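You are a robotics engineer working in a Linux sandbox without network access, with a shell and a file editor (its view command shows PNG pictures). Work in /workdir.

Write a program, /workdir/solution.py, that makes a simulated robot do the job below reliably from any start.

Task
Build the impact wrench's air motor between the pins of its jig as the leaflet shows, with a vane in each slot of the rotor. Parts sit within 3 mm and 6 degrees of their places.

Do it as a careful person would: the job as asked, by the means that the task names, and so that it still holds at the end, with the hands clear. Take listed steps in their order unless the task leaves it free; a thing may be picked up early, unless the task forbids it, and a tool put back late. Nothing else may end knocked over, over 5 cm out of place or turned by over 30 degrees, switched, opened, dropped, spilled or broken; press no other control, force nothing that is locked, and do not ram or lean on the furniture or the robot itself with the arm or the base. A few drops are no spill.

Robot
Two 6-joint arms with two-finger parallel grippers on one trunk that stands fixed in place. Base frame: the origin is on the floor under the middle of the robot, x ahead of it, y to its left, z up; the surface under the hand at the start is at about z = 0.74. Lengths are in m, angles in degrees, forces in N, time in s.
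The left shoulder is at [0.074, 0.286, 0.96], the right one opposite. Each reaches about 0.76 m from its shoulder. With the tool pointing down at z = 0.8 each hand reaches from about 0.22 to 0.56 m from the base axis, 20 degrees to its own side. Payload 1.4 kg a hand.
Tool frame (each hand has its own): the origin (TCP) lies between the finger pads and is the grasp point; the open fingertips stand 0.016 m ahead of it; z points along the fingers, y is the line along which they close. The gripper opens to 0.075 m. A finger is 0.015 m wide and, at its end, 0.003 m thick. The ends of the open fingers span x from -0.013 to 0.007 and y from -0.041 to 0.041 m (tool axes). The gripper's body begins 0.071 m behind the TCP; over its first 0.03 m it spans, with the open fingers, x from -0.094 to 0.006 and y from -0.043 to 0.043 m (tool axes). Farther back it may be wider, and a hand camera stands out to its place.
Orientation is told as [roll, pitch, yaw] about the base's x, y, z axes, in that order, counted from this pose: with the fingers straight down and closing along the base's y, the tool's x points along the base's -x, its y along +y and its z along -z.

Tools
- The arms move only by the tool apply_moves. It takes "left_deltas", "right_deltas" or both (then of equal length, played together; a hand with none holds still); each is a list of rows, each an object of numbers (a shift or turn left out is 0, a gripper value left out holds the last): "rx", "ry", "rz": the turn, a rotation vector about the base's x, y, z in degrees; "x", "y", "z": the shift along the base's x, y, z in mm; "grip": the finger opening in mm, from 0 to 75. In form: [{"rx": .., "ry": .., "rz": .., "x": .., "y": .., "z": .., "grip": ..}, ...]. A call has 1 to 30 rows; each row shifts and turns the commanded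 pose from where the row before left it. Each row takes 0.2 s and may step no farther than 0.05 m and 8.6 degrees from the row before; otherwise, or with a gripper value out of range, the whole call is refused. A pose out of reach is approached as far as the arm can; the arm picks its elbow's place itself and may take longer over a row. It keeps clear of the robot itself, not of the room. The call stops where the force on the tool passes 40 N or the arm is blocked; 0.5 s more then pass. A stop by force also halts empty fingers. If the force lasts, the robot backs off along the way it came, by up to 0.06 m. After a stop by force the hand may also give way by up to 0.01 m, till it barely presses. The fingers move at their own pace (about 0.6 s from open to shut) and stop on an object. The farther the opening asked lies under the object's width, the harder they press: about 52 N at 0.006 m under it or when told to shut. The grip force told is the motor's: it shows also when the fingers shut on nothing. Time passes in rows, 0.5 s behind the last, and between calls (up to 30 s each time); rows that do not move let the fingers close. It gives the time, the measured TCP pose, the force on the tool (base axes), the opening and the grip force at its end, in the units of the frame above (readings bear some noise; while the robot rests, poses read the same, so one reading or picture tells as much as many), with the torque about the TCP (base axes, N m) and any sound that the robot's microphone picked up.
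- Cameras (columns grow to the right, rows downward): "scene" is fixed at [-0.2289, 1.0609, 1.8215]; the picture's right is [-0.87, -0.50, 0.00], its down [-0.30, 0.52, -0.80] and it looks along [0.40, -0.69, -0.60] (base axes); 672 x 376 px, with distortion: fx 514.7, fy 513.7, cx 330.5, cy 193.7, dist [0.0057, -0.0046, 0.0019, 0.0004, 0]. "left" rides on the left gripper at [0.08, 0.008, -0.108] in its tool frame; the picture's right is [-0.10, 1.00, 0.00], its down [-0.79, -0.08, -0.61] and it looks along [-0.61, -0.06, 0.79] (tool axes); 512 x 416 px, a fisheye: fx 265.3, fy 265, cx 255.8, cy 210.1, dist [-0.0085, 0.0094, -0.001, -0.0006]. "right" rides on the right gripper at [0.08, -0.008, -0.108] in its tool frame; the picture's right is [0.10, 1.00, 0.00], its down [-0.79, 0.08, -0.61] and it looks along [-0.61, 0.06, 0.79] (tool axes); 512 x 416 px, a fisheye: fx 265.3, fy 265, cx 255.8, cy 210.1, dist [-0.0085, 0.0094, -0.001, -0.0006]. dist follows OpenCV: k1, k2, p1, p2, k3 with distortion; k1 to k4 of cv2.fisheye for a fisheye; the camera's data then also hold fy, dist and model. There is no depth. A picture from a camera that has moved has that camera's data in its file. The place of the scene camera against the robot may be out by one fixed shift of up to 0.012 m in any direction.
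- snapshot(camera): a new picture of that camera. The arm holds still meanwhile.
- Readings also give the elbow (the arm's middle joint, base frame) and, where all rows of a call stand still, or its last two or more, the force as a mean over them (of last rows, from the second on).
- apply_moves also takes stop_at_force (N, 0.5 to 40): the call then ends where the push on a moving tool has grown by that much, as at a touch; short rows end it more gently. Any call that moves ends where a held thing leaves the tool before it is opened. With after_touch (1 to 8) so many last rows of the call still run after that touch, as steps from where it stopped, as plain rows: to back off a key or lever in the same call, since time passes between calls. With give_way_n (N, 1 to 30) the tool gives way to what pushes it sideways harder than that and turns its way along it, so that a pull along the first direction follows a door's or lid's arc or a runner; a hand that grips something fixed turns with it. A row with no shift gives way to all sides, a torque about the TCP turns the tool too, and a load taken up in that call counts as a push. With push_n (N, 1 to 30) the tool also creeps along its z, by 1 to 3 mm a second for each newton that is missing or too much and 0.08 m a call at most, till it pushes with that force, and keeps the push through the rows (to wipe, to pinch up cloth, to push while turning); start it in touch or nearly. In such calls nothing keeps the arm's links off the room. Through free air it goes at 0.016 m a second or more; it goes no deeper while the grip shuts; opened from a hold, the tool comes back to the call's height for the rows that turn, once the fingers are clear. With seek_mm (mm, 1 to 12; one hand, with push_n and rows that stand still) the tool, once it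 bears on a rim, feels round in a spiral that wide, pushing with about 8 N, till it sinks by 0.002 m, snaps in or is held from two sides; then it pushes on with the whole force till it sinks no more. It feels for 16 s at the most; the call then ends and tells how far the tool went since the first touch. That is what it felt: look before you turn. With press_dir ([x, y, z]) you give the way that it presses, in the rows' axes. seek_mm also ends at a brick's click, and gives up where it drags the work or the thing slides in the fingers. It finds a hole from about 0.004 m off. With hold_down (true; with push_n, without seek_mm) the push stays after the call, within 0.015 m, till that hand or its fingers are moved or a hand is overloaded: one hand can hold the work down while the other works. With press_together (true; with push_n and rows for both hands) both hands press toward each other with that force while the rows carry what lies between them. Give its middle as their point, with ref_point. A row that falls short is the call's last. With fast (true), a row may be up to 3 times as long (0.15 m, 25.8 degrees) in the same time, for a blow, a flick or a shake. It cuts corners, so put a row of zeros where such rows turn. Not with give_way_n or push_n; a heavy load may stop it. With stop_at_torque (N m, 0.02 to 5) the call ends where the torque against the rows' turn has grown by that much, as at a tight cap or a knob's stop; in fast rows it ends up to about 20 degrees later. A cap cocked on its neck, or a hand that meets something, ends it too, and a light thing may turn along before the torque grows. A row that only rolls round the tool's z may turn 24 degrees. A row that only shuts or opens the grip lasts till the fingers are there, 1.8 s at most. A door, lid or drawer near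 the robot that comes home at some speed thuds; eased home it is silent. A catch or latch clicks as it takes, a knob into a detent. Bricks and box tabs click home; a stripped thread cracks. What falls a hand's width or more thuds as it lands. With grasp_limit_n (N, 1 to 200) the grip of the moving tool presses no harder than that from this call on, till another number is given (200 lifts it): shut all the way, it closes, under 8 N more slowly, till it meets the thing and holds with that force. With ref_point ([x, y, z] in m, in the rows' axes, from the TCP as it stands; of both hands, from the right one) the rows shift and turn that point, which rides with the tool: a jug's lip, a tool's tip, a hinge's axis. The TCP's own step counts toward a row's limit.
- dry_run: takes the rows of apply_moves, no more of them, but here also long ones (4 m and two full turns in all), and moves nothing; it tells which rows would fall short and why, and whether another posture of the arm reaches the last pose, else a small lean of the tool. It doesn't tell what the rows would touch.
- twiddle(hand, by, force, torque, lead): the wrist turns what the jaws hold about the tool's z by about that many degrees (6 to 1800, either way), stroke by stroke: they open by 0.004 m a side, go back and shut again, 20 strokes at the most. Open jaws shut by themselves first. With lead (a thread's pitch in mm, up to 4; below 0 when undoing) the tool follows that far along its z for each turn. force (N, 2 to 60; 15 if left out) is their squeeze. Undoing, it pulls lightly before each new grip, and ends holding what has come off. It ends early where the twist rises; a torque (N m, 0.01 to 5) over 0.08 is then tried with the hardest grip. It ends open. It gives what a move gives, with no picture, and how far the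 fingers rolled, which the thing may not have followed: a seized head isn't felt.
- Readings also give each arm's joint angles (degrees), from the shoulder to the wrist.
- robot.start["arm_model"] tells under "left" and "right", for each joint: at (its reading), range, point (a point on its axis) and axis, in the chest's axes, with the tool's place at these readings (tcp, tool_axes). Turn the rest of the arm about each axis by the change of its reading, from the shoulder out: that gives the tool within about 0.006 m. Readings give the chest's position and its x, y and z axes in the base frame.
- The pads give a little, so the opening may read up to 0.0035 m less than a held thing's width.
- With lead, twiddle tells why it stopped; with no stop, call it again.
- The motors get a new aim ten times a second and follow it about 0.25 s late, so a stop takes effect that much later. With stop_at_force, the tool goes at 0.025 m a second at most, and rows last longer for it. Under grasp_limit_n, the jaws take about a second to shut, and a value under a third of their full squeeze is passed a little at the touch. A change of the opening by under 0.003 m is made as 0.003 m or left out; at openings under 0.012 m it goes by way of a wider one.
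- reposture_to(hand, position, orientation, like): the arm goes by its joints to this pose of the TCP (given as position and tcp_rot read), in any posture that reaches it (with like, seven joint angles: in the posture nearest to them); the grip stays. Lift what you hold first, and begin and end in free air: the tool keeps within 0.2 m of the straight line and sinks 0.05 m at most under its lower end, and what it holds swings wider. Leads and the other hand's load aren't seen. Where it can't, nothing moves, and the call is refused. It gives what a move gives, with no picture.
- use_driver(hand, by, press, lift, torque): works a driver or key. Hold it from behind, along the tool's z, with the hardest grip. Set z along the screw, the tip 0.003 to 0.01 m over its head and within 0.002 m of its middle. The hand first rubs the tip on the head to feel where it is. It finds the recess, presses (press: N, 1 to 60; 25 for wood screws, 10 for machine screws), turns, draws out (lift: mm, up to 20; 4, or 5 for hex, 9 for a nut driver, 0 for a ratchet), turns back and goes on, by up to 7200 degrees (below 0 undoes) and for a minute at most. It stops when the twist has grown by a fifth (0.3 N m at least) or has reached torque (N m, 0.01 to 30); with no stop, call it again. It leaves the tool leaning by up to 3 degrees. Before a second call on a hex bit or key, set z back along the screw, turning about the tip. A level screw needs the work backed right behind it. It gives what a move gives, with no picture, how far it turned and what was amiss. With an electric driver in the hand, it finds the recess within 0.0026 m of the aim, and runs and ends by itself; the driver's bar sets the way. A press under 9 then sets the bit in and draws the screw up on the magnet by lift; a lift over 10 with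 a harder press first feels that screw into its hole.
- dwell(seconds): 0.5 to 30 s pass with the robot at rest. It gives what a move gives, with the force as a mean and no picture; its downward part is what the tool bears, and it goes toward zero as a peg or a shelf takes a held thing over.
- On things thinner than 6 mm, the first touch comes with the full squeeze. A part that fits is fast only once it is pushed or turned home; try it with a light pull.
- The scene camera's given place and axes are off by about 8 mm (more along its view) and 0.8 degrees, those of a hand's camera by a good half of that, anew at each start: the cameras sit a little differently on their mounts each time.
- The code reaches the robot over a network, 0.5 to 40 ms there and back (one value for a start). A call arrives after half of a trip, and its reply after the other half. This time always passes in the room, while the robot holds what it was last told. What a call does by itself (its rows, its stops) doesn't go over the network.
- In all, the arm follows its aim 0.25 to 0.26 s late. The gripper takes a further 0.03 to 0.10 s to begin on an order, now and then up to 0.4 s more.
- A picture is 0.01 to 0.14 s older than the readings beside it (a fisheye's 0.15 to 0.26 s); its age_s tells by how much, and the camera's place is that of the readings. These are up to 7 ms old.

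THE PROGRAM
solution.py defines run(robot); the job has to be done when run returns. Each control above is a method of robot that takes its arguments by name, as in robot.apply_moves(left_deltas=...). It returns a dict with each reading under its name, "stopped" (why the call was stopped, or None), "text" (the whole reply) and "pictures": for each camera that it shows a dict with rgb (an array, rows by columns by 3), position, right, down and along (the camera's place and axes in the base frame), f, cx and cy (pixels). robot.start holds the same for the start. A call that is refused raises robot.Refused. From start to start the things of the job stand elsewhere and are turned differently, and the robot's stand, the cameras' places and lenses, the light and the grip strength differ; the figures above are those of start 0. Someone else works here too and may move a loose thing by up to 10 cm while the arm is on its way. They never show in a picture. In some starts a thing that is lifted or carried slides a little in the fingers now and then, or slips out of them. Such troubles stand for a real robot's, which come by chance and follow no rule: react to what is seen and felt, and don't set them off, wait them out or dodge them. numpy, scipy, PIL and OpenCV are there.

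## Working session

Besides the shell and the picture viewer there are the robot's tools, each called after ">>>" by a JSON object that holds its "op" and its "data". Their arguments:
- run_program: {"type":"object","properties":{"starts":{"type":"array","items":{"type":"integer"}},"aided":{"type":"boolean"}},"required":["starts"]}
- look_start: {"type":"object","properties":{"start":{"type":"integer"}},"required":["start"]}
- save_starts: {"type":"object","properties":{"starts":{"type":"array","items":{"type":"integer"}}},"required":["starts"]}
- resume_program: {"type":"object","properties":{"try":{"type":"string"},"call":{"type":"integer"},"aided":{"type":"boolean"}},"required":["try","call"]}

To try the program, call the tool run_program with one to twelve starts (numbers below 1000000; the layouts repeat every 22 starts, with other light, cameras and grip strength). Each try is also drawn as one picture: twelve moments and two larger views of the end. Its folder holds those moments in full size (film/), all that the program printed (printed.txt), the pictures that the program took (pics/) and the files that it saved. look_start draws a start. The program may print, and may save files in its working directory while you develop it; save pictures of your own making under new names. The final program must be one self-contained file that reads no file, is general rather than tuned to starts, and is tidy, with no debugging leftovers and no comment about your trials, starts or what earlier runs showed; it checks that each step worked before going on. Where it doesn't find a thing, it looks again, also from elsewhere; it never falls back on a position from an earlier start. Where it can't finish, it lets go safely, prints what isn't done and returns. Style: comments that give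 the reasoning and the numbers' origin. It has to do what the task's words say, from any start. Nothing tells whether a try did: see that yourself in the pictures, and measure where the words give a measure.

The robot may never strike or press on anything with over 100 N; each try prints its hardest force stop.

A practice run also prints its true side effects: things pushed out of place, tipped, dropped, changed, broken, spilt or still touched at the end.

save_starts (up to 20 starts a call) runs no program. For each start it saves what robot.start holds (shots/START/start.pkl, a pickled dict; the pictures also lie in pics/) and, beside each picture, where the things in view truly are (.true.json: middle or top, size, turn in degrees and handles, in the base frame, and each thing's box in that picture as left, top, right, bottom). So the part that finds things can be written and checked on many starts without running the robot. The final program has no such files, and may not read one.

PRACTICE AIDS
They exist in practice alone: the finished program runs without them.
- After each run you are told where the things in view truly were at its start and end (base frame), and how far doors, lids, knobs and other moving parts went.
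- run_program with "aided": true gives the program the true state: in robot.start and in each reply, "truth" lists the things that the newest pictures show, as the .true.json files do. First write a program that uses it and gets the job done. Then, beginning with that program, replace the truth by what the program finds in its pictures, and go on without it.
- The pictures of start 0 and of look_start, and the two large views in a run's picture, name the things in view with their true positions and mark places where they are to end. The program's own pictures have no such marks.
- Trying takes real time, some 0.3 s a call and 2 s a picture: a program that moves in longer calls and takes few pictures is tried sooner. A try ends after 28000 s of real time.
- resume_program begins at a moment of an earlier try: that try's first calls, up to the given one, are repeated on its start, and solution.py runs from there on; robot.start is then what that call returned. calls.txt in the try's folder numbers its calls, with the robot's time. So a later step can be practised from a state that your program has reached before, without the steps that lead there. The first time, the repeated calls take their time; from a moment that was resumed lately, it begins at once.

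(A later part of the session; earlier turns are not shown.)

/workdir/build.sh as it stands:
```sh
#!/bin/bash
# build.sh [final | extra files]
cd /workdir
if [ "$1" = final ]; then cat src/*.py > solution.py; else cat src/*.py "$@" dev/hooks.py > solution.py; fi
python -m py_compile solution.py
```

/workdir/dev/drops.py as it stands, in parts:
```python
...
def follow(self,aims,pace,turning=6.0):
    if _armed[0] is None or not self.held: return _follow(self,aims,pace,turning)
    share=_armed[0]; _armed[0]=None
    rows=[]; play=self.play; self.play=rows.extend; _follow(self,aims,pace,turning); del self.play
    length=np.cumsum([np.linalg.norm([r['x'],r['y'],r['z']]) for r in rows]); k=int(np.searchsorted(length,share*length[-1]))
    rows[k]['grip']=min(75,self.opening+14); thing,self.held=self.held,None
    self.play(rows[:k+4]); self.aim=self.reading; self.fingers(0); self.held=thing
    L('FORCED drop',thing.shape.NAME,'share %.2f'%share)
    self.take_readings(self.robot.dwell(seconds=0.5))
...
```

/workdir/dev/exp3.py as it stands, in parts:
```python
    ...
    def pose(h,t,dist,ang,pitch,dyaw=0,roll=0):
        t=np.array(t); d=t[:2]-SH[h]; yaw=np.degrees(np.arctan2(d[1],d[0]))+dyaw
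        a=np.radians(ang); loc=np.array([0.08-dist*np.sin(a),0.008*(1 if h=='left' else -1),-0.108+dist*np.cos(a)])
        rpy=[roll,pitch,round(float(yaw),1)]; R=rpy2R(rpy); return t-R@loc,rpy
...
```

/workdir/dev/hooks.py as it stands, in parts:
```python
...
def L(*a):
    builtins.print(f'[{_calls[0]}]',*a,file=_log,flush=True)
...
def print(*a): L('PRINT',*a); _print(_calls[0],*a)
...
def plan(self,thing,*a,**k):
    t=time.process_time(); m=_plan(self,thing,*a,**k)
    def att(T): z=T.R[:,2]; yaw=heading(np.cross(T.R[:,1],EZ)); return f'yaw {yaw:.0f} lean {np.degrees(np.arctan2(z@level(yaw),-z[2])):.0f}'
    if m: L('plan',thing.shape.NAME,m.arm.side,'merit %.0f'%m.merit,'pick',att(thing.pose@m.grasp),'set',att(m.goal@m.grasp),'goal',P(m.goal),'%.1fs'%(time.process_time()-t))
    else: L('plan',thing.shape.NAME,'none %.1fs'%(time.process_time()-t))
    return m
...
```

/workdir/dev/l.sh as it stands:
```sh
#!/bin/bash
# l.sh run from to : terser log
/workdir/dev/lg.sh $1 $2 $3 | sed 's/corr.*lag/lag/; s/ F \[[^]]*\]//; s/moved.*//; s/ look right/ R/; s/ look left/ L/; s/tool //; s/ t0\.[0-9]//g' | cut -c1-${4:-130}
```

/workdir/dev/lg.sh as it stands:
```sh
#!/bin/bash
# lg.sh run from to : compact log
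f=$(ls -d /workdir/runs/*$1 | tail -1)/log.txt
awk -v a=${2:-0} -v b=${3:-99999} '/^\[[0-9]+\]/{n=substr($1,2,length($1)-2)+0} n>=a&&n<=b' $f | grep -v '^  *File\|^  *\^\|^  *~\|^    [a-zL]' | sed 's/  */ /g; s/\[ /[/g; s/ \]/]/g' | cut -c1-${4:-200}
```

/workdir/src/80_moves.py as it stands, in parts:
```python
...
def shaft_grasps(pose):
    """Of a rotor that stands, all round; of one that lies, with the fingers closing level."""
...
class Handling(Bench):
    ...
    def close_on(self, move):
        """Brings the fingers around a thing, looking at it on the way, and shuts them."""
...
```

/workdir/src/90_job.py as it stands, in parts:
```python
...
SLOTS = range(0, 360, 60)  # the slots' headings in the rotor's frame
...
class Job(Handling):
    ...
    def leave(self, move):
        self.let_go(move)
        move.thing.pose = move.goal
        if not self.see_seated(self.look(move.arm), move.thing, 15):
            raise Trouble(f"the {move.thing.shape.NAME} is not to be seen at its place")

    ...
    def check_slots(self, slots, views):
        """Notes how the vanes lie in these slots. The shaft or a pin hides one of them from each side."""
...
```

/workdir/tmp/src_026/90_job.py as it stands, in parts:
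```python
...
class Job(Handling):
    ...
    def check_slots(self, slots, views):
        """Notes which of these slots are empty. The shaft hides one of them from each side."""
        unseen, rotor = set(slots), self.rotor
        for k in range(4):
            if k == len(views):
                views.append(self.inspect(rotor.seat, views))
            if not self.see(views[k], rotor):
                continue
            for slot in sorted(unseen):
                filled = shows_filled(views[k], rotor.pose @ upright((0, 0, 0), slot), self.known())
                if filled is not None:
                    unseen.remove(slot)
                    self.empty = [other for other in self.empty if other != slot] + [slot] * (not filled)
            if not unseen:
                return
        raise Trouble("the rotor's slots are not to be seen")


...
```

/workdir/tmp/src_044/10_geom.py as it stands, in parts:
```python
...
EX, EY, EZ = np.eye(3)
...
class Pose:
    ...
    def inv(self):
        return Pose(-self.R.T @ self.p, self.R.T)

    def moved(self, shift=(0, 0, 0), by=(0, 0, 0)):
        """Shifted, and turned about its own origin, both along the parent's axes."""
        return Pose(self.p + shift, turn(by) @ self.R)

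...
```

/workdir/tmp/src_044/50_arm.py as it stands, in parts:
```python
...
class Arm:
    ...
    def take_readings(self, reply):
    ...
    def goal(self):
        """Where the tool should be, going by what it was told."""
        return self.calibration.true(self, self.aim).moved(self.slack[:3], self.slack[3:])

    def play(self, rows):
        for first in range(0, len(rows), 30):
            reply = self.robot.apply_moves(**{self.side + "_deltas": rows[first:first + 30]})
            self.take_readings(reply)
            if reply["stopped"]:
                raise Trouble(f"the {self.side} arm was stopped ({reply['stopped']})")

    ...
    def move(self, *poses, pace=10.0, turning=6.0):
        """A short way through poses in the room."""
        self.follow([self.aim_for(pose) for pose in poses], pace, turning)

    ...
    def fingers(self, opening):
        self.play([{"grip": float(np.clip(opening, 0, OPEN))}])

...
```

```bash
cd /workdir && cat > dev/vdrop.py <<'E'
# forced drops of vanes: the fingers open at a random point of a carry to the jig
import random
_left=[3]
_follow=Arm.follow
_armed=[None]
def follow(self,aims,pace,turning=6.0):
    if _armed[0] is None or not self.held: return _follow(self,aims,pace,turning)
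    share=_armed[0]; _armed[0]=None
    rows=[]; play=self.play; self.play=rows.extend; _follow(self,aims,pace,turning); del self.play
    length=np.cumsum([np.linalg.norm([r['x'],r['y'],r['z']]) for r in rows]); k=int(np.searchsorted(length,share*length[-1]))
    rows[k]['grip']=min(75,self.opening+14); thing,self.held=self.held,None
    self.play(rows[:k+4]); self.aim=self.reading; self.fingers(0); self.held=thing
    L('FORCED drop',thing.shape.NAME,'share %.2f'%share)
    self.take_readings(self.robot.dwell(seconds=0.5))
Arm.follow=follow
_put=Job.put_in
def put_in(self,move,*a):
    if move.thing in self.vanes and move.thing.pose.tilt<10 and _left[0] and a[0] is self.rotor:
        _left[0]-=1; _armed[0]=_rng.uniform(0.05,0.9)
    return _put(self,move,*a)
Job.put_in=put_in
_init=Job.__init__
def init(self,robot):
    global _rng
    _rng=random.Random(int(os.getcwd().split('start')[-1])); _init(self,robot)
Job.__init__=init
E
grep -n "SYMMETRY" src/*.py | head -3; grep -E "STEP|plan |PRINT|TROUBLE|  slot" runs/045_start343/log.txt | cut -c1-135 | awk 'NR>12 && NR<110'
```

```text
src/25_parts.py:20:    turns about its axis, `marks` those that go round with it; it looks the same every SYMMETRY degrees."""
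src/25_parts.py:21:    SYMMETRY = None
src/25_parts.py:98:    SYMMETRY, BORE_AT = 180, (0.0, 0.0)
[193] plan vane none 0.1s
[193] plan vane none 0.1s
[193] plan vane none 0.1s
[193] plan vane none 0.1s
[193] plan vane right merit 56 pick yaw -83 lean 36 set yaw 30 lean 35 goal [-10.6  -5.7  43. ] y30.0 t0.0 0.3s
[193] plan vane right merit 56 pick yaw -83 lean 36 set yaw 29 lean 35 goal [-10.6  -5.6  43. ] y29.4 t0.0 0.3s
[231]   slot -151 1.4
[231] STEP ['vane'] 5 
[231] plan vane none 0.1s
[231] plan vane none 0.1s
[231] plan vane none 0.1s
[231] plan vane right merit 47 pick yaw 97 lean 49 set yaw -30 lean 50 goal [-10.2   5.7  43.1] y150.0 t0.0 0.2s
[231] plan vane right merit 44 pick yaw 97 lean 49 set yaw -31 lean 50 goal [-10.1   5.8  43.1] y149.2 t0.0 0.2s
[269]   slot 151 0.7
[269] STEP ['vane'] 4 
[269] plan vane none 0.1s
[269] plan vane none 0.1s
[269] plan vane none 0.1s
[269] plan vane right merit 99 pick yaw 96 lean 44 set yaw 30 lean 40 goal [10.1  6.  48.5] y-150.0 t5.0 0.2s
[269] plan rotor right merit 83 pick yaw 51 lean 40 set yaw -10 lean 40 goal [-0.2  0.  28. ] y-30.0 t0.0 0.2s
[288] plan vane right merit 99 pick yaw 96 lean 44 set yaw 29 lean 40 goal [10.5  5.9 48.6] y-151.2 t5.0 0.2s
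[335]   slot 30 2.6
[335] STEP ['vane'] 3 
[335] plan vane none 0.1s
[335] plan vane right merit 65 pick yaw 96 lean 36 set yaw 30 lean 35 goal [-10.8  -5.6  43. ] y-150.0 t0.0 0.5s
[335] plan vane right merit 65 pick yaw 96 lean 36 set yaw 30 lean 35 goal [-10.8  -5.5  43. ] y-150.4 t0.0 0.5s
[371]   slot -151 1.7
[371] STEP ['vane'] 2 
[371] plan vane none 0.1s
[371] plan vane none 0.1s
[371] plan vane right merit 61 pick yaw 96 lean 35 set yaw 30 lean 35 goal [-10.1  -6.2  43.1] y-150.0 t0.0 0.3s
[371] plan rotor right merit 84 pick yaw 59 lean 40 set yaw -0 lean 40 goal [ 0.2 -0.2 28.1] y-90.0 t0.0 0.2s
[387] plan vane right merit 61 pick yaw 96 lean 35 set yaw 30 lean 35 goal [-10.2  -6.1  43.2] y-150.0 t0.0 0.3s
[444]   slot -150 1.6
[444] STEP ['bronze end plate'] 1 
[447]   slot -90 1.9
[447]   slot -30 3.2
[447]   slot 90 1.8
[447]   slot 150 1.1
[447]   slot -150 1.5
[462] plan rotor left merit 80 pick yaw -50 lean 45 set yaw -25 lean 45 goal [ 0.5  0.  28.1] y-65.2 t0.0 0.2s
[485]   slot 55 2.6
[485] plan rotor right merit 84 pick yaw 55 lean 40 set yaw 30 lean 40 goal [-0.1 -0.4 28.2] y-90.0 t0.1 0.2s
[501] STEP ['bronze end plate'] 1 
[501] plan rotor right merit 83 pick yaw 59 lean 40 set yaw -11 lean 40 goal [ 0.2 -0.5 28.2] y-160.6 t0.0 0.2s
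[517] plan rotor right merit 84 pick yaw 49 lean 40 set yaw 0 lean 40 goal [ 0.1  0.2 28.1] y150.0 t0.0 0.2s
[533] STEP ['bronze end plate'] 1 
[536]   slot 150 1.2
[536]   slot -150 1.3
[536]   slot -90 3.6
[536]   slot -30 4.9
[536]   slot 90 2.0
[551] plan rotor left merit 80 pick yaw -50 lean 45 set yaw -25 lean 45 goal [ 0.3  0.3 28.1] y174.6 t0.1 0.1s
[577]   slot 55 2.7
[577] plan rotor right merit 83 pick yaw 55 lean 40 set yaw 30 lean 40 goal [ 0.1 -0.3 28.1] y150.0 t0.0 0.1s
[593] STEP ['bronze end plate'] 1 
[593] plan rotor right merit 84 pick yaw 59 lean 40 set yaw 0 lean 40 goal [ 0.  -0.6 28.2] y90.0 t0.1 0.2s
[609] STEP ['bronze end plate'] 1 
[609] plan rotor right merit 84 pick yaw 50 lean 40 set yaw -10 lean 40 goal [ 0.1 -0.2 28.2] y30.0 t0.1 0.2s
[625] STEP ['bronze end plate'] 1 
[628]   slot 90 2.4
[628]   slot 150 1.6
[628]   slot -150 1.4
[628]   slot -90 3.3
[628]   slot -30 5.5
[643] plan rotor left merit 80 pick yaw -51 lean 45 set yaw -26 lean 45 goal [ 0.3  0.2 28.3] y54.5 t0.1 0.2s
[666]   slot 55 2.8
[666] plan rotor right merit 83 pick yaw 55 lean 40 set yaw 30 lean 40 goal [-0.2 -0.6 28.1] y30.0 t0.1 0.2s
[685] STEP ['bronze end plate'] 1 
[685] plan rotor right merit 83 pick yaw 59 lean 45 set yaw -11 lean 45 goal [ 0.3 -0.1 28.1] y-40.7 t0.0 0.2s
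[704] plan rotor right merit 84 pick yaw 50 lean 40 set yaw 0 lean 40 goal [-0.1  0.1 28.1] y-90.0 t0.0 0.2s
[723] STEP ['bronze end plate'] 1 
[726]   slot -89 3.2
[726]   slot -29 5.2
[726]   slot 91 2.2
[726]   slot 151 1.5
[726]   slot -149 1.7
[741] plan rotor left merit 80 pick yaw -50 lean 45 set yaw -25 lean 45 goal [ 0.5  0.2 28.1] y-65.3 t0.0 0.2s
[767]   slot 55 2.9
[767] plan rotor right merit 84 pick yaw 55 lean 40 set yaw 30 lean 40 goal [ 0.  -0.4 28.1] y-90.0 t0.0 0.1s
[783] STEP ['bronze end plate'] 1 
[783] plan rotor right merit 84 pick yaw 60 lean 40 set yaw -10 lean 40 goal [ 0.1 -0.6 28.1] y-160.0 t0.1 0.1s
[799] plan rotor right merit 84 pick yaw 59 lean 40 set yaw 10 lean 40 goal [-0.   0.1 28.1] y150.0 t0.0 0.1s
[815] STEP ['bronze end plate'] 1 
[818]   slot 150 1.1
[818]   slot -150 1.2
[818]   slot -90 3.7
[818]   slot -30 5.6
[818]   slot 90 1.7
[833] plan rotor left merit 80 pick yaw -50 lean 45 set yaw -25 lean 45 goal [ 0.4  0.  28.1] y175.1 t0.0 0.1s
[856]   slot 56 3.2
[856] plan rotor right merit 84 pick yaw 56 lean 40 set yaw 30 lean 40 goal [-0.2 -0.5 28.1] y150.0 t0.1 0.2s
[875] STEP ['bronze end plate'] 1 
[875] plan rotor right merit 83 pick yaw 60 lean 40 set yaw -10 lean 40 goal [ 0.1 -0.6 28.1] y79.9 t0.0 0.1s
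[891] plan rotor right merit 84 pick yaw 50 lean 40 set yaw 0 lean 40 goal [ 0.2 -0.1 28.1] y30.0 t0.0 0.2s
[907] STEP ['bronze end plate'] 1 
[910]   slot 90 1.4
```

```bash
cd /workdir && cat tmp/h5.py; cat > tmp/v4.py <<'E'
import pickle,sys,numpy as np
T=pickle.load(open(f'runs/{sys.argv[1]}/truth.pkl','rb')); a,b=int(sys.argv[2]),int(sys.argv[3])
L=open(f'runs/{sys.argv[1]}/log.txt').read().split('\n')
c=[x for t in T.values() for x in t if x[0]=='cyl'][-1]
ev={}
for l in L:
    if l.startswith('[') and ('shut at' in l or 'let_go' in l or 'plan rotor' in l): ev.setdefault(int(l[1:l.index(']')]),[]).append(l.split('] ',1)[1].strip()[:70])
for n in range(a,b):
    if n in ev: print(n,ev[n])
    if n in T:
        r=[x for x in T[n] if x[0]=='rotor']; v=[x for x in T[n] if x[0]=='vane']
        print(n,r[0][1:] if r else '',' '.join('%4d:%4.1f z%d t%d'%(np.degrees(np.arctan2(x[2]-c[2],x[1]-c[1])),np.hypot(x[1]-c[1],x[2]-c[2]),x[3]%100,x[5]) for x in v))
E
python tmp/v4.py 045_start343 620 730
```

```text
# last truth with vanes in view: heading:r/yaw relative to the rotor's slots
import pickle,glob,sys,os,numpy as np
for d in sorted(sum((glob.glob(f'/workdir/runs/{a}*') for a in sys.argv[1:]),[])):
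    T=pickle.load(open(d+'/truth.pkl','rb')); L=open(d+'/log.txt').read().split('\n'); res={}
    turns=[int(l[1:l.index(']')]) for l in L if 'plan rotor' in l]; n0=turns[-1]+18
    for k in sorted(T):
        r=[x for x in T[k] if x[0]=='rotor']
        if k<n0 or not r: continue
        r=r[0]; ry=r[4]
        for x in T[k]:
            rad=np.hypot(x[1]-r[1],x[2]-r[2])
            if x[0]=='vane' and rad<22 and x[3]<791:
                a=np.degrees(np.arctan2(x[2]-r[2],x[1]-r[1])); res[int(round((a-30)/60)%6)]='%4.1f/%+d'%(rad,(x[4]-30+30)%60-30)
    print(d[-3:],'rotor %+d'%((ry-30+30)%60-30),'turns',len(turns)-1,' '.join(res.get(k,'   -   ') for k in range(6)))
620 ['shut at 9.0']
621 ['>> let_go']
625 (602, -45, 793, -30, 0)  -86:15.0 z88 t0  -30:17.5 z88 t0  147:13.0 z88 t0   85:14.0 z88 t0   28:14.8 z88 t0 -147:13.0 z88 t0
628 (602, -45, 793, -30, 0)  -86:15.0 z88 t0  -30:17.5 z88 t0  147:13.0 z88 t0   85:14.0 z88 t0   28:14.8 z88 t0 -147:13.0 z88 t0
632 (602, -45, 793, -30, 0)  -86:15.0 z88 t0  -30:17.5 z88 t0  147:13.0 z88 t0   85:14.0 z88 t0   28:14.8 z88 t0 -147:13.0 z88 t0
636 (602, -45, 793, -30, 0)  -86:15.0 z88 t0  -30:17.5 z88 t0  147:13.0 z88 t0   85:14.0 z88 t0   28:14.8 z88 t0 -147:13.0 z88 t0
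639 (602, -45, 793, -30, 0)  -86:15.0 z88 t0  -30:17.5 z88 t0  147:13.0 z88 t0   85:14.0 z88 t0   28:14.8 z88 t0 -147:13.0 z88 t0
643 ['plan rotor left merit 80 pick yaw -51 lean 45 set yaw -26 lean 45 goal']
643 (602, -45, 793, -30, 0)  -86:15.0 z88 t0  -30:17.5 z88 t0  147:13.0 z88 t0   85:14.0 z88 t0   28:14.8 z88 t0 -147:13.0 z88 t0
647 (602, -45, 793, -30, 0)  -86:15.0 z88 t0  -30:17.5 z88 t0  147:13.0 z88 t0   85:14.0 z88 t0   28:14.8 z88 t0 -147:13.0 z88 t0
650 (602, -45, 793, -30, 0)  -86:15.0 z88 t0  -30:17.5 z88 t0  147:13.0 z88 t0   85:14.0 z88 t0   28:14.8 z88 t0 -147:13.0 z88 t0
653 (602, -45, 793, -30, 0)  -86:15.0 z88 t0  -30:17.5 z88 t0  147:13.0 z88 t0   85:14.0 z88 t0   28:14.8 z88 t0 -147:13.0 z88 t0
654 ['shut at 9.1']
655 ['>> let_go']
659 (601, -45, 793, -5, 0)  -63:15.7 z88 t0   -6:18.1 z88 t0  175:12.0 z88 t0  114:14.3 z88 t0   53:15.0 z88 t0 -122:13.0 z88 t0
663 (601, -45, 793, -5, 0)  -63:15.7 z88 t0   -6:18.1 z88 t0  175:12.0 z88 t0  114:14.3 z88 t0   53:15.0 z88 t0 -122:13.0 z88 t0
666 ['plan rotor right merit 83 pick yaw 55 lean 40 set yaw 30 lean 40 goal ']
666 (601, -45, 793, -5, 0)  -63:15.7 z88 t0   -6:18.1 z88 t0  175:12.0 z88 t0  114:14.3 z88 t0   53:15.0 z88 t0 -122:13.0 z88 t0
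670 (601, -45, 793, -5, 0)  -63:15.7 z88 t0   -6:18.1 z88 t0  175:12.0 z88 t0  114:14.3 z88 t0   53:15.0 z88 t0 -122:13.0 z88 t0
673 (601, -45, 793, -5, 0)  -63:15.7 z88 t0   -6:18.1 z88 t0  175:12.0 z88 t0  114:14.3 z88 t0   53:15.0 z88 t0 -122:13.0 z88 t0
676 (601, -45, 793, -5, 0)  -63:15.7 z88 t0   -6:18.1 z88 t0  175:12.0 z88 t0  114:14.3 z88 t0   53:15.0 z88 t0 -122:13.0 z88 t0
679 (601, -45, 793, -5, 0)  -63:15.7 z88 t0   -6:18.1 z88 t0  175:12.0 z88 t0  114:14.3 z88 t0   53:15.0 z88 t0 -122:13.0 z88 t0
680 ['shut at 9.2']
681 ['>> let_go']
685 ['plan rotor right merit 83 pick yaw 59 lean 45 set yaw -11 lean 45 goal']
685 (602, -45, 793, -31, 0)  -86:15.0 z88 t0  -29:18.4 z88 t0  147:13.0 z88 t0   86:15.0 z88 t0   29:16.1 z88 t0 -151:12.5 z88 t0
689 (602, -45, 793, -31, 0)  -86:15.0 z88 t0  -29:18.4 z88 t0  147:13.0 z88 t0   86:15.0 z88 t0   29:16.1 z88 t0 -151:12.5 z88 t0
692 (602, -45, 793, -31, 0)  -86:15.0 z88 t0  -29:18.4 z88 t0  147:13.0 z88 t0   86:15.0 z88 t0   29:16.1 z88 t0 -151:12.5 z88 t0
695 (602, -45, 793, -31, 0)  -86:15.0 z88 t0  -29:18.4 z88 t0  147:13.0 z88 t0   86:15.0 z88 t0   29:16.1 z88 t0 -151:12.5 z88 t0
698 (602, -45, 793, -31, 0)  -86:15.0 z88 t0  -29:18.4 z88 t0  147:13.0 z88 t0   86:15.0 z88 t0   29:16.1 z88 t0 -151:12.5 z88 t0
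699 ['shut at 9.1']
700 ['>> let_go']
704 ['plan rotor right merit 84 pick yaw 50 lean 40 set yaw 0 lean 40 goal [']
704 (601, -45, 793, -101, 0) -161:12.6 z88 t0  -98:14.1 z88 t0   77:13.3 z88 t0   19:18.0 z88 t0  -40:17.0 z88 t0  135:12.7 z88 t0
708 (601, -45, 793, -101, 0) -161:12.6 z88 t0  -98:14.1 z88 t0   77:13.3 z88 t0   19:18.0 z88 t0  -40:17.0 z88 t0  135:12.7 z88 t0
711 (601, -45, 793, -101, 0) -161:12.6 z88 t0  -98:14.1 z88 t0   77:13.3 z88 t0   19:18.0 z88 t0  -40:17.0 z88 t0  135:12.7 z88 t0
714 (601, -45, 793, -101, 0) -161:12.6 z88 t0  -98:14.1 z88 t0   77:13.3 z88 t0   19:18.0 z88 t0  -40:17.0 z88 t0  135:12.7 z88 t0
717 (601, -45, 793, -101, 0) -161:12.6 z88 t0  -98:14.1 z88 t0   77:13.3 z88 t0   19:18.0 z88 t0  -40:17.0 z88 t0  135:12.7 z88 t0
718 ['shut at 9.4']
719 ['>> let_go']
723 (602, -45, 793, -150, 0)  147:13.0 z88 t0 -147:13.0 z88 t0   28:14.8 z88 t0  -26:17.9 z88 t0  -86:16.0 z88 t0   85:14.0 z88 t0
726 (602, -45, 793, -150, 0)  147:13.0 z88 t0 -147:13.0 z88 t0   28:14.8 z88 t0  -26:17.9 z88 t0  -86:16.0 z88 t0   85:14.0 z88 t0
```

```bash
cd /workdir && dev/l.sh 045_start343 685 723 170; python tmp/h5.py 045
```

```text
[685] R A [-6.3 -3.4 114.9] lag [0.5 -0. -1.3] open 19.0 
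[685] see_seated rotor True 0.68/177 [0.3 -0.1 28.1] y29.3 
[685] STEP ['bronze end plate'] 1 
[685] plan rotor right merit 83 pick yaw 59 lean 45 set yaw -11 lean 45 goal [0.3 -0.1 28.1] y-40.7 0.2s
[685] >> close_on
[689] R A [-4.3 -5.1 119.2] lag [0. 0.5 1.1] open 34.2 
[689] see_seated rotor True 0.68/144 [0.3 -0.2 28.] y29.4 
[692] R A [-3.9 -6. 97.8] lag [-0.4 1.4 1.1] open 34.2 
[692] see_seated rotor True 0.36/111 [0.4 -0.4 28.] y29.4 
[695] R A [-3.5 -8.9 87.7] lag [-0.1 -0.6 0.8] open 34.2 
[695] see_seated rotor True 0.58/77 [0.3 -0.1 28.] y28.3 
[698] R A [-3.3 -6. 87.3] lag [-0.2 1.4 0.5] open 34.2 
[698] see_seated rotor True 0.56/93 [0.3 -0.4 28.] y26.1 
[699] shut at 9.1
[700] >> let_go
[704] R A [-6.5 1.6 114.9] lag [0.1 0.7 -1.3] open 19.0 
[704] see_seated rotor True 0.75/156 [-0.1 0.1 28.1] y-40.4 
[704] plan rotor right merit 84 pick yaw 50 lean 40 set yaw 0 lean 40 goal [-0.1 0.1 28.1] y-90.0 0.2s
[704] >> close_on
[708] R A [-5.8 -3.7 117.8] lag [-0.9 -0.1 -0.5] open 34.2 
[708] see_seated rotor True 0.77/144 [0.3 -0. 28.] y-40.8 
[711] R A [-4.3 -4.6 101.4] lag [-0.6 0.9 1.6] open 34.2 
[711] see_seated rotor True 0.69/144 [0.4 -0.1 28.1] y-40.2 
[714] R A [-3.2 -5.4 86.8] lag [0.3 0.7 0.3] open 34.2 
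[714] see_seated rotor True 0.62/105 [0.4 -0.2 28.1] y-39.2 
[717] R A [-4.8 -7.1 90.2] lag [-0.5 -0.4 1.7] open 34.2 
[717] see_seated rotor True 0.67/126 [0.2 -0.1 28.] y-40.0 
[718] shut at 9.4
[719] >> let_go
[723] R A [-8.5 0.7 114.7] lag [-0.8 0.5 -3.] open 19.5 
[723] see_seated rotor True 0.75/170 [0.1 -0.1 28.3] y-89.5 
[723] STEP ['bronze end plate'] 1 
343 rotor +0 turns 64 15.3/+2 14.0/+1 13.0/+1 13.0/+1 15.0/+2 18.4/+3
349 rotor +0 turns 1 13.0/-1 13.0/-1 13.0/-2 12.5/-3 13.0/+0 12.5/+1
```

```bash
cd /workdir && cat > tmp/v5.py <<'E'
# creep of vanes per turn, from truth
import pickle,sys,numpy as np,glob
wrap=lambda a:(a+180)%360-180
for d in sorted(sum((glob.glob(f'runs/{a}*') for a in sys.argv[1:]),[])):
    try: T=pickle.load(open(d+'/truth.pkl','rb'))
    except: continue
    if not T: continue
    L=open(d+'/log.txt').read().split('\n')
    cs=[x for k in sorted(T) for x in T[k] if x[0]=='cyl']
    if not cs: continue
    c=cs[-1]
    def st(n):
        r=[x for x in T[n] if x[0]=='rotor']
        if not r or np.hypot(r[0][1]-c[1],r[0][2]-c[2])>3: return None
        return r[0][4],[(np.degrees(np.arctan2(x[2]-c[2],x[1]-c[1])),np.hypot(x[1]-c[1],x[2]-c[2])) for x in T[n] if x[0]=='vane' and np.hypot(x[1]-c[1],x[2]-c[2])<22 and x[3]<791]
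    S=[(n,st(n)) for n in sorted(T) if st(n)]
    out=[]
    for (n0,a),(n1,b) in zip(S,S[1:]):
        ang=wrap(b[0]-a[0])
        if abs(ang)<20 or n1-n0>12: continue
        s=''
        for w,r in a[1]:
            m=[r1 for w1,r1 in b[1] if abs(wrap(w1-w-ang))<15]
            w1=wrap(w+ang)
            if m and abs(w1)<100: s+=' %d:%.0f%+.1f'%(round(w1/10)*10,r,m[0]-r)
        if s: out.append('[%+d%s]'%(ang,s))
    if out: print(d[5:8],d[-3:],int(d.split('start')[1])%22,' '.join(out[:7]))
E
python tmp/v5.py 042 043 044 045 | cut -c1-260
```

```text
042 292 6 [+70 100:16-2.0] [-61 -90:13+0.5 90:13+1.5 -30:12+0.9]
042 300 14 [-70 -40:12+0.4] [-49 -90:12+1.0] [-60 90:13+1.5 -30:13+0.9 -90:13+0.5]
042 321 13 [-60 90:13+1.0 -30:13+1.4] [+70 100:15-0.6 40:14+0.3] [+51 90:14-0.2 -90:13+0.5] [+26 -60:14+0.3] [-26 90:14+0.7 -90:14-0.3]
043 293 7 [-62 -90:15+0.2 90:13+1.5 -30:14+0.9] [-60 -30:13+0.5 30:14+1.6 -90:15+0.2 90:13+1.0] [-59 -90:14+0.1 90:13+1.0 -30:16+1.3 30:14+2.1] [-70 20:14+1.8 80:13+1.3 -100:17-1.9 -40:16+1.7] [-51 -30:16+0.3 30:14+1.3 90:13+0.6 -90:18-1.8] [-59 90:13+1.0 -90:
043 321 13 [-59 90:12+1.3 -30:13+0.9] [-61 30:13+1.8 -30:12+2.2 -90:13-0.4 90:13+1.0] [+25 50:15-0.6 -10:14+0.2 -60:13+1.3] [-24 30:14+0.6 -30:14+0.6 -90:14-0.3 90:14+0.7]
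043 322 14 [+62 30:13+0.0] [+58 -90:13+1.0] [-71 80:13+1.8 -40:14+1.0] [-49 30:14+0.4 -90:15+0.1] [-70 -40:15+2.3 80:13+1.3] [-51 -90:17-2.0 30:14+1.8] [-59 -90:17-1.6 -30:16+1.4]
043 323 15 [+60 90:12+1.3 -90:13+0.5 30:13+0.0]
043 324 16 [-71 -100:15-0.6]
043 325 17 [+60 90:12+1.4 -90:13+0.5 30:12+0.5]
043 326 18 [+61 90:12-0.1 -90:12+1.4 30:13+0.0]
044 287 1 [+61 -90:13+0.5 90:12+1.4 30:14+1.4] [+69 -20:13+0.9 40:12+0.4 -80:13+0.3] [+48 30:14-0.0 90:12+1.0 -90:13+0.5 -30:13+0.6]
044 339 9 [-70 -40:13+0.8 -100:16-1.0] [-50 -90:14-0.2]
044 341 11 [+61 90:11+0.9 30:14+0.8]
045 343 13 [-61 90:13+0.5 -30:13+1.4] [-59 30:13+1.7 -30:15+0.5 -90:14-0.9 90:12+0.8] [+25 50:15+0.2 0:15+1.4 -60:13+1.3] [-26 30:15-0.2 -30:16+0.0 -90:14-0.3 90:13+1.0] [-70 80:12+1.1 -40:15+2.3 -100:16-2.0 20:14+1.8] [-50 30:13+1.4 80:13+1.3 -90:17-2.0 -30:1
045 349 19 [+59 90:13-0.0 30:12+1.4]
```

```bash
cd /workdir && grep STEP runs/045_start349/log.txt | tail -2 && cat > dev/creep.py <<'E'
MODES=eval(open('/workdir/tmp/modes.txt').read())
def turn_exp(self,angle,per=4,lift=0,pause=0,fast=False,side=(0,0),dither=0):
    rotor=self.rotor; goals=[rotor.pose.moved(by=EZ*angle)]
    move=self.plan(rotor,shaft_grasps(rotor.pose),goals); self.move=move
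    self.close_on(move); arm=move.arm
    start=arm.goal@rotor.grip; up=np.r_[side,lift]
    if lift or any(side): arm.move(start.moved(up)@rotor.grip.inv(),pace=3)
    steps=np.repeat(np.linspace(0,angle,1+int(round(abs(angle)/per))),1+pause)
    poses=[start.moved(up+EZ*dither*(-1)**k,by=EZ*s)@rotor.grip.inv() for k,s in enumerate(steps)]
    if fast:
        rows=[]; arm.play=rows.extend; arm.move(*poses,pace=100,turning=25); del arm.play
        arm.take_readings(self.robot.apply_moves(fast=True,**{arm.side+'_deltas':rows}))
    else: arm.move(*poses,pace=30,turning=8.5)
    arm.move(start.moved(by=EZ*angle)@rotor.grip.inv(),pace=3)
    self.leave(move)
def step(self):
    for mode in MODES:
        for k in range(3):
            turn_exp(self,wrap(30-self.rotor.pose.yaw,60)-60,**mode)
        self.check_slots(SLOTS,[])
        print(mode,{int(round(wrap(self.rotor.pose.yaw+s)/30)*30):round(float(self.off_hub[s] or -9),1) for s in SLOTS})
    self.bronze.holder=self.jig
Job.step=step
E
echo "[dict(per=4),dict(per=1),dict(per=7.5),dict(per=4,lift=7),dict(per=15,fast=True),dict(per=2,dither=2,lift=3)]" > tmp/modes.txt; ./build.sh dev/creep.py; ls runs/045_start349/ck*
```

```text
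[345] STEP ['vane'] 2 
[383] STEP ['bronze end plate'] 1 
runs/045_start349/ck0.pkl
runs/045_start349/ck133.pkl
runs/045_start349/ck171.pkl
runs/045_start349/ck209.pkl
runs/045_start349/ck253.pkl
runs/045_start349/ck26.pkl
runs/045_start349/ck269.pkl
runs/045_start349/ck307.pkl
runs/045_start349/ck345.pkl
runs/045_start349/ck383.pkl
runs/045_start349/ck55.pkl
runs/045_start349/ck92.pkl
```

```bash
cd /workdir && echo /workdir/runs/045_start349/ck383.pkl > tmp/resume.txt
```

```text
(no output)
```

>>> {"op": "resume_program", "data": {"try": "045_start349", "call": 383, "aided": true}}

```text
start 349: the program ran to its end; ended at 1132 s after 392 calls; force stops 0; side effects: none; picture: runs/046_start349/film.png
truly, at the start (base frame, m): black end plate middle [0.366, 0.193, 0.746], turned 17.0 degrees; motor cylinder middle [0.416, -0.024, 0.76], turned -48.0 degrees; slotted rotor middle [0.525, -0.161, 0.783], turned -99.0 degrees; bronze end plate middle [0.54, 0.211, 0.746], turned -121.0 degrees; fibre vane middle [0.422, -0.108, 0.764], turned -99.0 degrees; fibre vane middle [0.466, -0.116, 0.764], turned -99.0 degrees; fibre vane middle [0.416, -0.143, 0.764], turned -99.0 degrees; fibre vane middle [0.46, -0.15, 0.764], turned -99.0 degrees; fibre vane middle [0.41, -0.177, 0.764], turned -99.0 degrees; fibre vane middle [0.454, -0.185, 0.764], turned -99.0 degrees; chisel grease pot middle [0.346, -0.337, 0.76], turned -90.0 degrees; vane rack middle [0.478, -0.153, 0.749], turned -99.0 degrees; spare motor brush middle [0.421, -0.377, 0.754], turned -90.0 degrees; red pot lid middle [0.348, -0.428, 0.745], turned 90.0 degrees; care kit tray middle [0.181, -0.432, 0.752], turned -90.0 degrees; spare motor brush middle [0.421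, -0.437, 0.754], turned -90.0 degrees
truly, at the end (base frame, m): black end plate middle [0.501, 0.005, 0.762], turned -90.0 degrees; motor cylinder middle [0.501, 0.005, 0.788], turned -90.0 degrees; slotted rotor middle [0.5, 0.005, 0.793], turned -30.0 degrees; bronze end plate middle [0.54, 0.211, 0.746], turned -121.0 degrees; fibre vane middle [0.501, -0.011, 0.788], turned -85.0 degrees; fibre vane middle [0.489, -0.002, 0.788], turned -147.0 degrees; fibre vane middle [0.489, 0.011, 0.788], turned -27.0 degrees; fibre vane middle [0.516, -0.004, 0.788], turned 157.0 degrees; fibre vane middle [0.5, 0.018, 0.788], turned -86.0 degrees; fibre vane middle [0.513, 0.012, 0.788], turned -146.0 degrees; chisel grease pot middle [0.346, -0.337, 0.76], turned -90.0 degrees; care kit tray middle [0.181, -0.432, 0.752], turned -90.0 degrees; red pot lid middle [0.348, -0.428, 0.745], turned 90.0 degrees; small oil bottle middle [0.346, -0.507, 0.783], turned -90.0 degrees; steel planet gear middle [0.366, 0.406, 0.746], turned -90.0 degrees; steel planet gear middle [0.366, 0.354, 0.746], turned -90.0 degrees
448 {'per': 4} {-90: 3.1, -30: 3.7, 30: 2.7, 90: 2.6, 150: 1.1, -150: 1.3}
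509 {'per': 1} {90: 2.3, 150: 1.1, -150: 1.5, -90: 3.1, -30: 3.9, 30: 3.7}
568 {'per': 7.5} {-90: 3.4, -30: 2.1, 30: 2.8, 90: 1.8, 150: 1.3, -150: 1.3}
636 {'per': 4, 'lift': 7} {90: 2.4, 150: 1.0, -150: 1.1, -90: 3.2, -30: 4.2, 30: 2.7}
695 {'per': 15, 'fast': True} {-90: 3.0, -30: 5.5, 30: 4.7, 90: 2.8, 150: 0.9, -150: 0.9}
772 {'per': 2, 'dither': 2, 'lift': 3} {90: 2.3, 150: 0.5, -150: 0.9, -90: 2.8, -30: 5.4, 30: 3.1}
775 the air motor is built
```

```bash
cd /workdir && cat > tmp/v6.py <<'E'
import pickle,sys,numpy as np
T=pickle.load(open(f'runs/{sys.argv[1]}/truth.pkl','rb'))
L=open(f'runs/{sys.argv[1]}/log.txt').read().split('\n')
c=[x for t in T.values() for x in t if x[0]=='cyl'][-1]
for l in L:
    if 'PRINT' in l: print(l)
    if 'let_go' in l:
        n=int(l[1:l.index(']')])+4
        if n not in T: continue
        r=[x for x in T[n] if x[0]=='rotor']; v=[x for x in T[n] if x[0]=='vane']
        v=sorted((np.degrees(np.arctan2(x[2]-c[2],x[1]-c[1])),np.hypot(x[1]-c[1],x[2]-c[2]),(x[4]-r[0][4]+30)%60-30) for x in v)
        print(n,r[0][1:],' '.join('%4d:%4.1f/%+d'%x for x in v))
E
python tmp/v6.py 046_start349; grep "plan rotor" runs/046_start349/log.txt | head -3
```

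```text
400 (501, 5, 793, -90, 0) -151:12.5/+3  -90:12.0/+3  -26:13.4/+3   30:13.9/+3   90:14.0/+3  147:13.0/+3
420 (501, 6, 793, -149, 0) -151:12.5/+3  -90:14.0/+3  -24:14.3/+3   33:14.4/+4   90:14.0/+3  147:13.0/+3
440 (501, 5, 793, 150, 0) -151:12.5/+3  -90:14.0/+4  -28:14.8/+4   30:13.9/+4   90:14.0/+4  147:13.0/+3
[448] PRINT {'per': 4} {-90: 3.1, -30: 3.7, 30: 2.7, 90: 2.6, 150: 1.1, -150: 1.3}
467 (501, 5, 793, 90, 0) -151:12.5/+3  -90:15.0/+5  -28:14.8/+4   31:15.3/+4   90:14.0/+4  147:13.0/+3
486 (501, 5, 793, 31, 0) -151:12.5/+3  -90:14.0/+4  -28:14.8/+4   33:14.4/+3   90:14.0/+3  147:13.0/+3
505 (501, 5, 793, -30, 0) -151:12.5/+3  -90:15.0/+5  -26:15.7/+5   31:15.3/+4   90:14.0/+4  147:13.0/+3
[509] PRINT {'per': 1} {90: 2.3, 150: 1.1, -150: 1.5, -90: 3.1, -30: 3.9, 30: 3.7}
527 (501, 6, 793, -89, 0) -151:12.5/+3  -90:15.0/+4  -25:16.6/+5   33:14.4/+3   90:13.0/+3  147:13.0/+3
547 (501, 5, 793, -150, 0) -147:13.0/+4  -90:15.0/+5  -28:14.8/+4   30:13.9/+4   90:14.0/+4  147:13.0/+4
564 (501, 5, 793, 150, 0) -151:12.5/+4  -90:15.0/+5  -30:13.9/+4   30:13.9/+4   90:14.0/+4  147:13.0/+4
[568] PRINT {'per': 7.5} {-90: 3.4, -30: 2.1, 30: 2.8, 90: 1.8, 150: 1.3, -150: 1.3}
593 (500, 5, 793, 90, 0) -153:13.4/+3  -90:15.0/+4  -31:15.3/+5   30:13.9/+4   94:14.0/+3  151:12.5/+3
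614 (501, 5, 793, 30, 0) -153:13.4/+3  -90:15.0/+4  -29:16.1/+5   30:13.9/+4   90:13.0/+3  153:13.4/+3
632 (500, 5, 793, -30, 0) -153:13.4/+3  -90:15.0/+4  -31:15.3/+5   30:13.9/+4   94:14.0/+3  153:13.4/+3
[636] PRINT {'per': 4, 'lift': 7} {90: 2.4, 150: 1.0, -150: 1.1, -90: 3.2, -30: 4.2, 30: 2.7}
657 (501, 5, 793, -90, 0) -149:13.9/+4  -90:15.0/+5  -28:14.8/+5   31:15.3/+5   90:14.0/+4  149:13.9/+4
674 (501, 5, 793, -150, 0) -153:13.4/+3  -90:15.0/+4  -29:16.1/+5   31:15.3/+4   90:15.0/+3  149:13.9/+3
691 (500, 5, 793, 150, 0) -153:13.4/+2  -90:15.0/+4  -30:17.5/+6   29:16.1/+5   93:15.0/+4  149:13.9/+3
[695] PRINT {'per': 15, 'fast': True} {-90: 3.0, -30: 5.5, 30: 4.7, 90: 2.8, 150: 0.9, -150: 0.9}
718 (501, 5, 793, 90, 0) -149:13.9/+4  -90:15.0/+5  -30:17.5/+7   32:16.6/+6   94:14.0/+4  151:12.5/+3
740 (501, 5, 793, 30, 0) -149:13.9/+3  -90:16.0/+5  -30:17.5/+7   31:15.3/+5   94:13.0/+4  153:13.4/+3
765 (500, 5, 793, -30, 0) -149:13.9/+3  -90:16.0/+5  -30:17.5/+7   30:13.9/+4   94:13.0/+4  153:13.4/+3
[772] PRINT {'per': 2, 'dither': 2, 'lift': 3} {90: 2.3, 150: 0.5, -150: 0.9, -90: 2.8, -30: 5.4, 30: 3.1}
[775] PRINT the air motor is built
[383] plan rotor right merit 59 pick yaw 60 lean 20 set yaw -0 lean 20 goal [-0.2 -0.2 28.1] y30.0 t0.1 0.4s
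[400] plan rotor right merit 59 pick yaw 60 lean 20 set yaw -0 lean 20 goal [-0.5  0.3 28.1] y-30.0 t0.0 0.4s
[420] plan rotor right merit 59 pick yaw 71 lean 20 set yaw 10 lean 20 goal [-0.3  0.4 28.2] y-90.0 t0.0 0.3s
```

```bash
cd /workdir && echo /workdir/runs/045_start343/ck444.pkl > tmp/resume.txt; echo "[dict(per=7.5),dict(per=4),dict(per=7.5,lift=-6),dict(per=7.5,lift=5),dict(per=1.5,lift=-6),dict(per=7.5)]" > tmp/modes.txt; sed -i 's/        self.check_slots(SLOTS,\[\])/        pass/; s/        print(mode,.*/        print(mode)/' dev/creep.py; ./build.sh dev/creep.py
```

```text
(no output)
```

>>> {"op": "resume_program", "data": {"try": "045_start343", "call": 444, "aided": true}}

```text
start 343: the program ran to its end; ended at 1031 s after 336 calls; force stops 0; side effects: none; picture: runs/047_start343/film.png
truly, at the start (base frame, m): black end plate middle [0.51, 0.163, 0.746], turned 101.0 degrees; motor cylinder middle [0.52, 0.072, 0.76], turned -102.0 degrees; slotted rotor middle [0.62, -0.204, 0.783], turned -83.0 degrees; bronze end plate middle [0.651, 0.165, 0.746], turned -69.0 degrees; fibre vane middle [0.506, -0.182, 0.764], turned -83.0 degrees; fibre vane middle [0.551, -0.176, 0.764], turned -83.0 degrees; fibre vane middle [0.51, -0.216, 0.764], turned -83.0 degrees; fibre vane middle [0.555, -0.211, 0.764], turned -83.0 degrees; fibre vane middle [0.514, -0.251, 0.764], turned -83.0 degrees; fibre vane middle [0.559, -0.246, 0.764], turned -83.0 degrees; steel planet gear middle [0.466, 0.408, 0.746], turned -90.0 degrees; steel planet gear middle [0.466, 0.46, 0.746], turned -90.0 degrees; steel planet gear middle [0.466, 0.356, 0.746], turned -90.0 degrees; chisel grease pot middle [0.446, -0.387, 0.76],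 turned -90.0 degrees; steel planet gear middle [0.466, 0.304, 0.746], turned -90.0 degrees; care kit tray middle [0.281, -0.482, 0.752], turned -90.0 degrees
truly, at the end (base frame, m): black end plate middle [0.601, -0.045, 0.762], turned 89.0 degrees; motor cylinder middle [0.601, -0.045, 0.788], turned -91.0 degrees; slotted rotor middle [0.601, -0.045, 0.793], turned -151.0 degrees; bronze end plate middle [0.651, 0.165, 0.746], turned -69.0 degrees; fibre vane middle [0.59, -0.038, 0.788], turned 152.0 degrees; fibre vane middle [0.59, -0.051, 0.788], turned -147.0 degrees; fibre vane middle [0.613, -0.038, 0.788], turned 33.0 degrees; fibre vane middle [0.613, -0.052, 0.788], turned 153.0 degrees; fibre vane middle [0.601, -0.06, 0.788], turned -86.0 degrees; fibre vane middle [0.601, -0.031, 0.788], turned -87.0 degrees; care kit tray middle [0.281, -0.482, 0.752], turned -90.0 degrees; chisel grease pot middle [0.446, -0.387, 0.76], turned -90.0 degrees; red pot lid middle [0.448, -0.478, 0.745], turned 90.0 degrees; steel planet gear middle [0.466, 0.408, 0.746], turned -90.0 degrees; steel planet gear middle [0.466, 0.356, 0.746], turned -90.0 degrees; small oil bottle middle [0.446, -0.557, 0.783], turned -90.0 degrees
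501 {'per': 7.5}
552 {'per': 4}
606 {'per': 7.5, 'lift': -6}
660 {'per': 7.5, 'lift': 5}
720 {'per': 1.5, 'lift': -6}
777 {'per': 7.5}
780 the air motor is built
```

```bash
cd /workdir && python tmp/v6.py 047_start343
```

```text
461 (601, -45, 793, 151, 0) -147:13.0/+3  -86:15.0/+4  -28:14.8/+4   30:13.9/+3   90:13.0/+3  147:13.0/+3
481 (601, -45, 793, 91, 0) -147:13.0/+3  -86:15.0/+4  -28:14.8/+3   30:13.9/+3   90:14.0/+3  147:13.0/+3
501 (602, -45, 793, 31, 0) -147:13.0/+4  -86:15.0/+4  -28:14.8/+4   28:14.8/+4   90:14.0/+4  151:12.5/+4
[501] PRINT {'per': 7.5}
518 (601, -45, 793, -30, 0) -147:13.0/+4  -85:14.0/+4  -26:15.7/+5   31:15.3/+4   90:14.0/+4  147:13.0/+4
535 (602, -45, 793, -88, 0) -147:13.0/+3  -86:15.0/+4  -26:15.7/+4   31:15.3/+4   90:14.0/+3  151:12.5/+3
552 (601, -45, 793, -152, 0) -151:12.5/+4  -90:15.0/+5  -29:16.1/+5   29:16.1/+5   85:14.0/+4  147:13.0/+4
[552] PRINT {'per': 4}
570 (601, -45, 793, 151, 0) -147:13.0/+4  -86:15.0/+4  -26:15.7/+5   31:15.3/+4   90:14.0/+4  147:13.0/+4
588 (601, -45, 793, 91, 0) -147:13.0/+4  -86:15.0/+5  -26:15.7/+5   31:15.3/+4   90:14.0/+4  147:13.0/+4
606 (601, -45, 793, 30, 0) -151:12.5/+4  -86:15.0/+5  -26:15.7/+5   31:15.3/+4   90:14.0/+4  147:13.0/+4
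[606] PRINT {'per': 7.5, 'lift': -6}
624 (600, -45, 793, -29, 0) -149:13.9/+3  -90:16.0/+4  -29:16.1/+5   28:14.8/+4   94:13.0/+3  153:13.4/+3
642 (600, -46, 793, -90, 0) -149:13.9/+4  -90:16.0/+5  -32:16.6/+5   30:13.9/+4   94:13.0/+4  153:13.4/+3
660 (600, -46, 793, -149, 0) -149:13.9/+3  -90:16.0/+4  -31:15.3/+4   30:13.9/+3   94:13.0/+3  153:13.4/+3
[660] PRINT {'per': 7.5, 'lift': 5}
679 (601, -45, 793, 153, 0) -147:13.0/+3  -86:16.0/+4  -26:13.4/+3   32:13.0/+3   94:14.0/+2  153:13.4/+2
698 (601, -45, 793, 92, 0) -147:13.0/+4  -90:14.0/+4  -26:13.4/+3   33:14.4/+4   94:14.0/+4  151:12.5/+3
720 (601, -45, 793, 33, 0) -147:13.0/+3  -85:13.0/+3  -26:13.4/+4   33:14.4/+4   94:14.0/+3  153:13.4/+3
[720] PRINT {'per': 1.5, 'lift': -6}
740 (601, -45, 793, -30, 0) -151:12.5/+4  -90:14.0/+4  -28:14.8/+4   30:13.9/+4   90:13.0/+4  147:13.0/+4
760 (601, -45, 793, -89, 0) -147:13.0/+4  -90:15.0/+5  -28:14.8/+4   30:13.9/+4   90:13.0/+4  151:12.5/+4
777 (601, -45, 793, -151, 0) -151:12.5/+4  -90:15.0/+5  -30:13.9/+4   30:13.9/+4   90:14.0/+4  147:13.0/+3
[777] PRINT {'per': 7.5}
[780] PRINT the air motor is built
```

```bash
cd /workdir && python - <<'E'
s=open('dev/creep.py').read()
s=s.replace("dither=0):","dither=0,back=0):").replace("np.linspace(0,angle,","np.linspace(0,angle-back,").replace("for k in range(3):","for k in range(4):")
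s=s.replace("    arm.move(start.moved(by=EZ*angle)@rotor.grip.inv(),pace=3)\n","    if back or lift: arm.move(start.moved(by=EZ*angle)@rotor.grip.inv(),pace=3)\n")
open('dev/creep.py','w').write(s)
E
echo "[dict(per=7.5,back=3),dict(per=1.5),dict(per=7.5),dict(per=1.5,lift=-6),dict(per=0.6)]" > tmp/modes.txt; ./build.sh dev/creep.py
```

```text
(no output)
```

>>> {"op": "resume_program", "data": {"try": "045_start343", "call": 444, "aided": true}}

```text
start 343: the program ran to its end; ended at 1186 s after 382 calls; force stops 0; side effects: none; picture: runs/048_start343/film.png
truly, at the start (base frame, m): black end plate middle [0.51, 0.163, 0.746], turned 101.0 degrees; motor cylinder middle [0.52, 0.072, 0.76], turned -102.0 degrees; slotted rotor middle [0.62, -0.204, 0.783], turned -83.0 degrees; bronze end plate middle [0.651, 0.165, 0.746], turned -69.0 degrees; fibre vane middle [0.506, -0.182, 0.764], turned -83.0 degrees; fibre vane middle [0.551, -0.176, 0.764], turned -83.0 degrees; fibre vane middle [0.51, -0.216, 0.764], turned -83.0 degrees; fibre vane middle [0.555, -0.211, 0.764], turned -83.0 degrees; fibre vane middle [0.514, -0.251, 0.764], turned -83.0 degrees; fibre vane middle [0.559, -0.246, 0.764], turned -83.0 degrees; steel planet gear middle [0.466, 0.408, 0.746], turned -90.0 degrees; steel planet gear middle [0.466, 0.46, 0.746], turned -90.0 degrees; steel planet gear middle [0.466, 0.356, 0.746], turned -90.0 degrees; chisel grease pot middle [0.446, -0.387, 0.76], turned -90.0 degrees; steel planet gear middle [0.466, 0.304, 0.746], turned -90.0 degrees; care kit tray middle [0.281, -0.482, 0.752], turned -90.0 degrees
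truly, at the end (base frame, m): black end plate middle [0.601, -0.045, 0.762], turned 90.0 degrees; motor cylinder middle [0.601, -0.045, 0.788], turned -90.0 degrees; slotted rotor middle [0.602, -0.045, 0.793], turned 90.0 degrees; bronze end plate middle [0.651, 0.165, 0.746], turned -69.0 degrees; care kit tray middle [0.281, -0.482, 0.752], turned -90.0 degrees; chisel grease pot middle [0.446, -0.387, 0.76], turned -90.0 degrees; red pot lid middle [0.448, -0.478, 0.745], turned 90.0 degrees; steel planet gear middle [0.466, 0.408, 0.746], turned -90.0 degrees; steel planet gear middle [0.466, 0.356, 0.746], turned -90.0 degrees; steel planet gear middle [0.466, 0.46, 0.746], turned -90.0 degrees; small oil bottle middle [0.446, -0.557, 0.783], turned -90.0 degrees; steel planet gear middle [0.466, 0.304, 0.746], turned -90.0 degrees; spare motor brush middle [0.521, -0.427, 0.754], turned -90.0 degrees; bronze planet gear middle [0.521, 0.403, 0.745], turned -90.0 degrees; small ball bearing middle [0.521, 0.355, 0.744], turned -90.0 degrees; bronze planet gear middle [0.521, 0.455, 0.745], turned -90.0 degrees
515 {'per': 7.5, 'back': 3}
586 {'per': 1.5}
659 {'per': 7.5}
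741 {'per': 1.5, 'lift': -6}
823 {'per': 0.6}
826 the air motor is built
```

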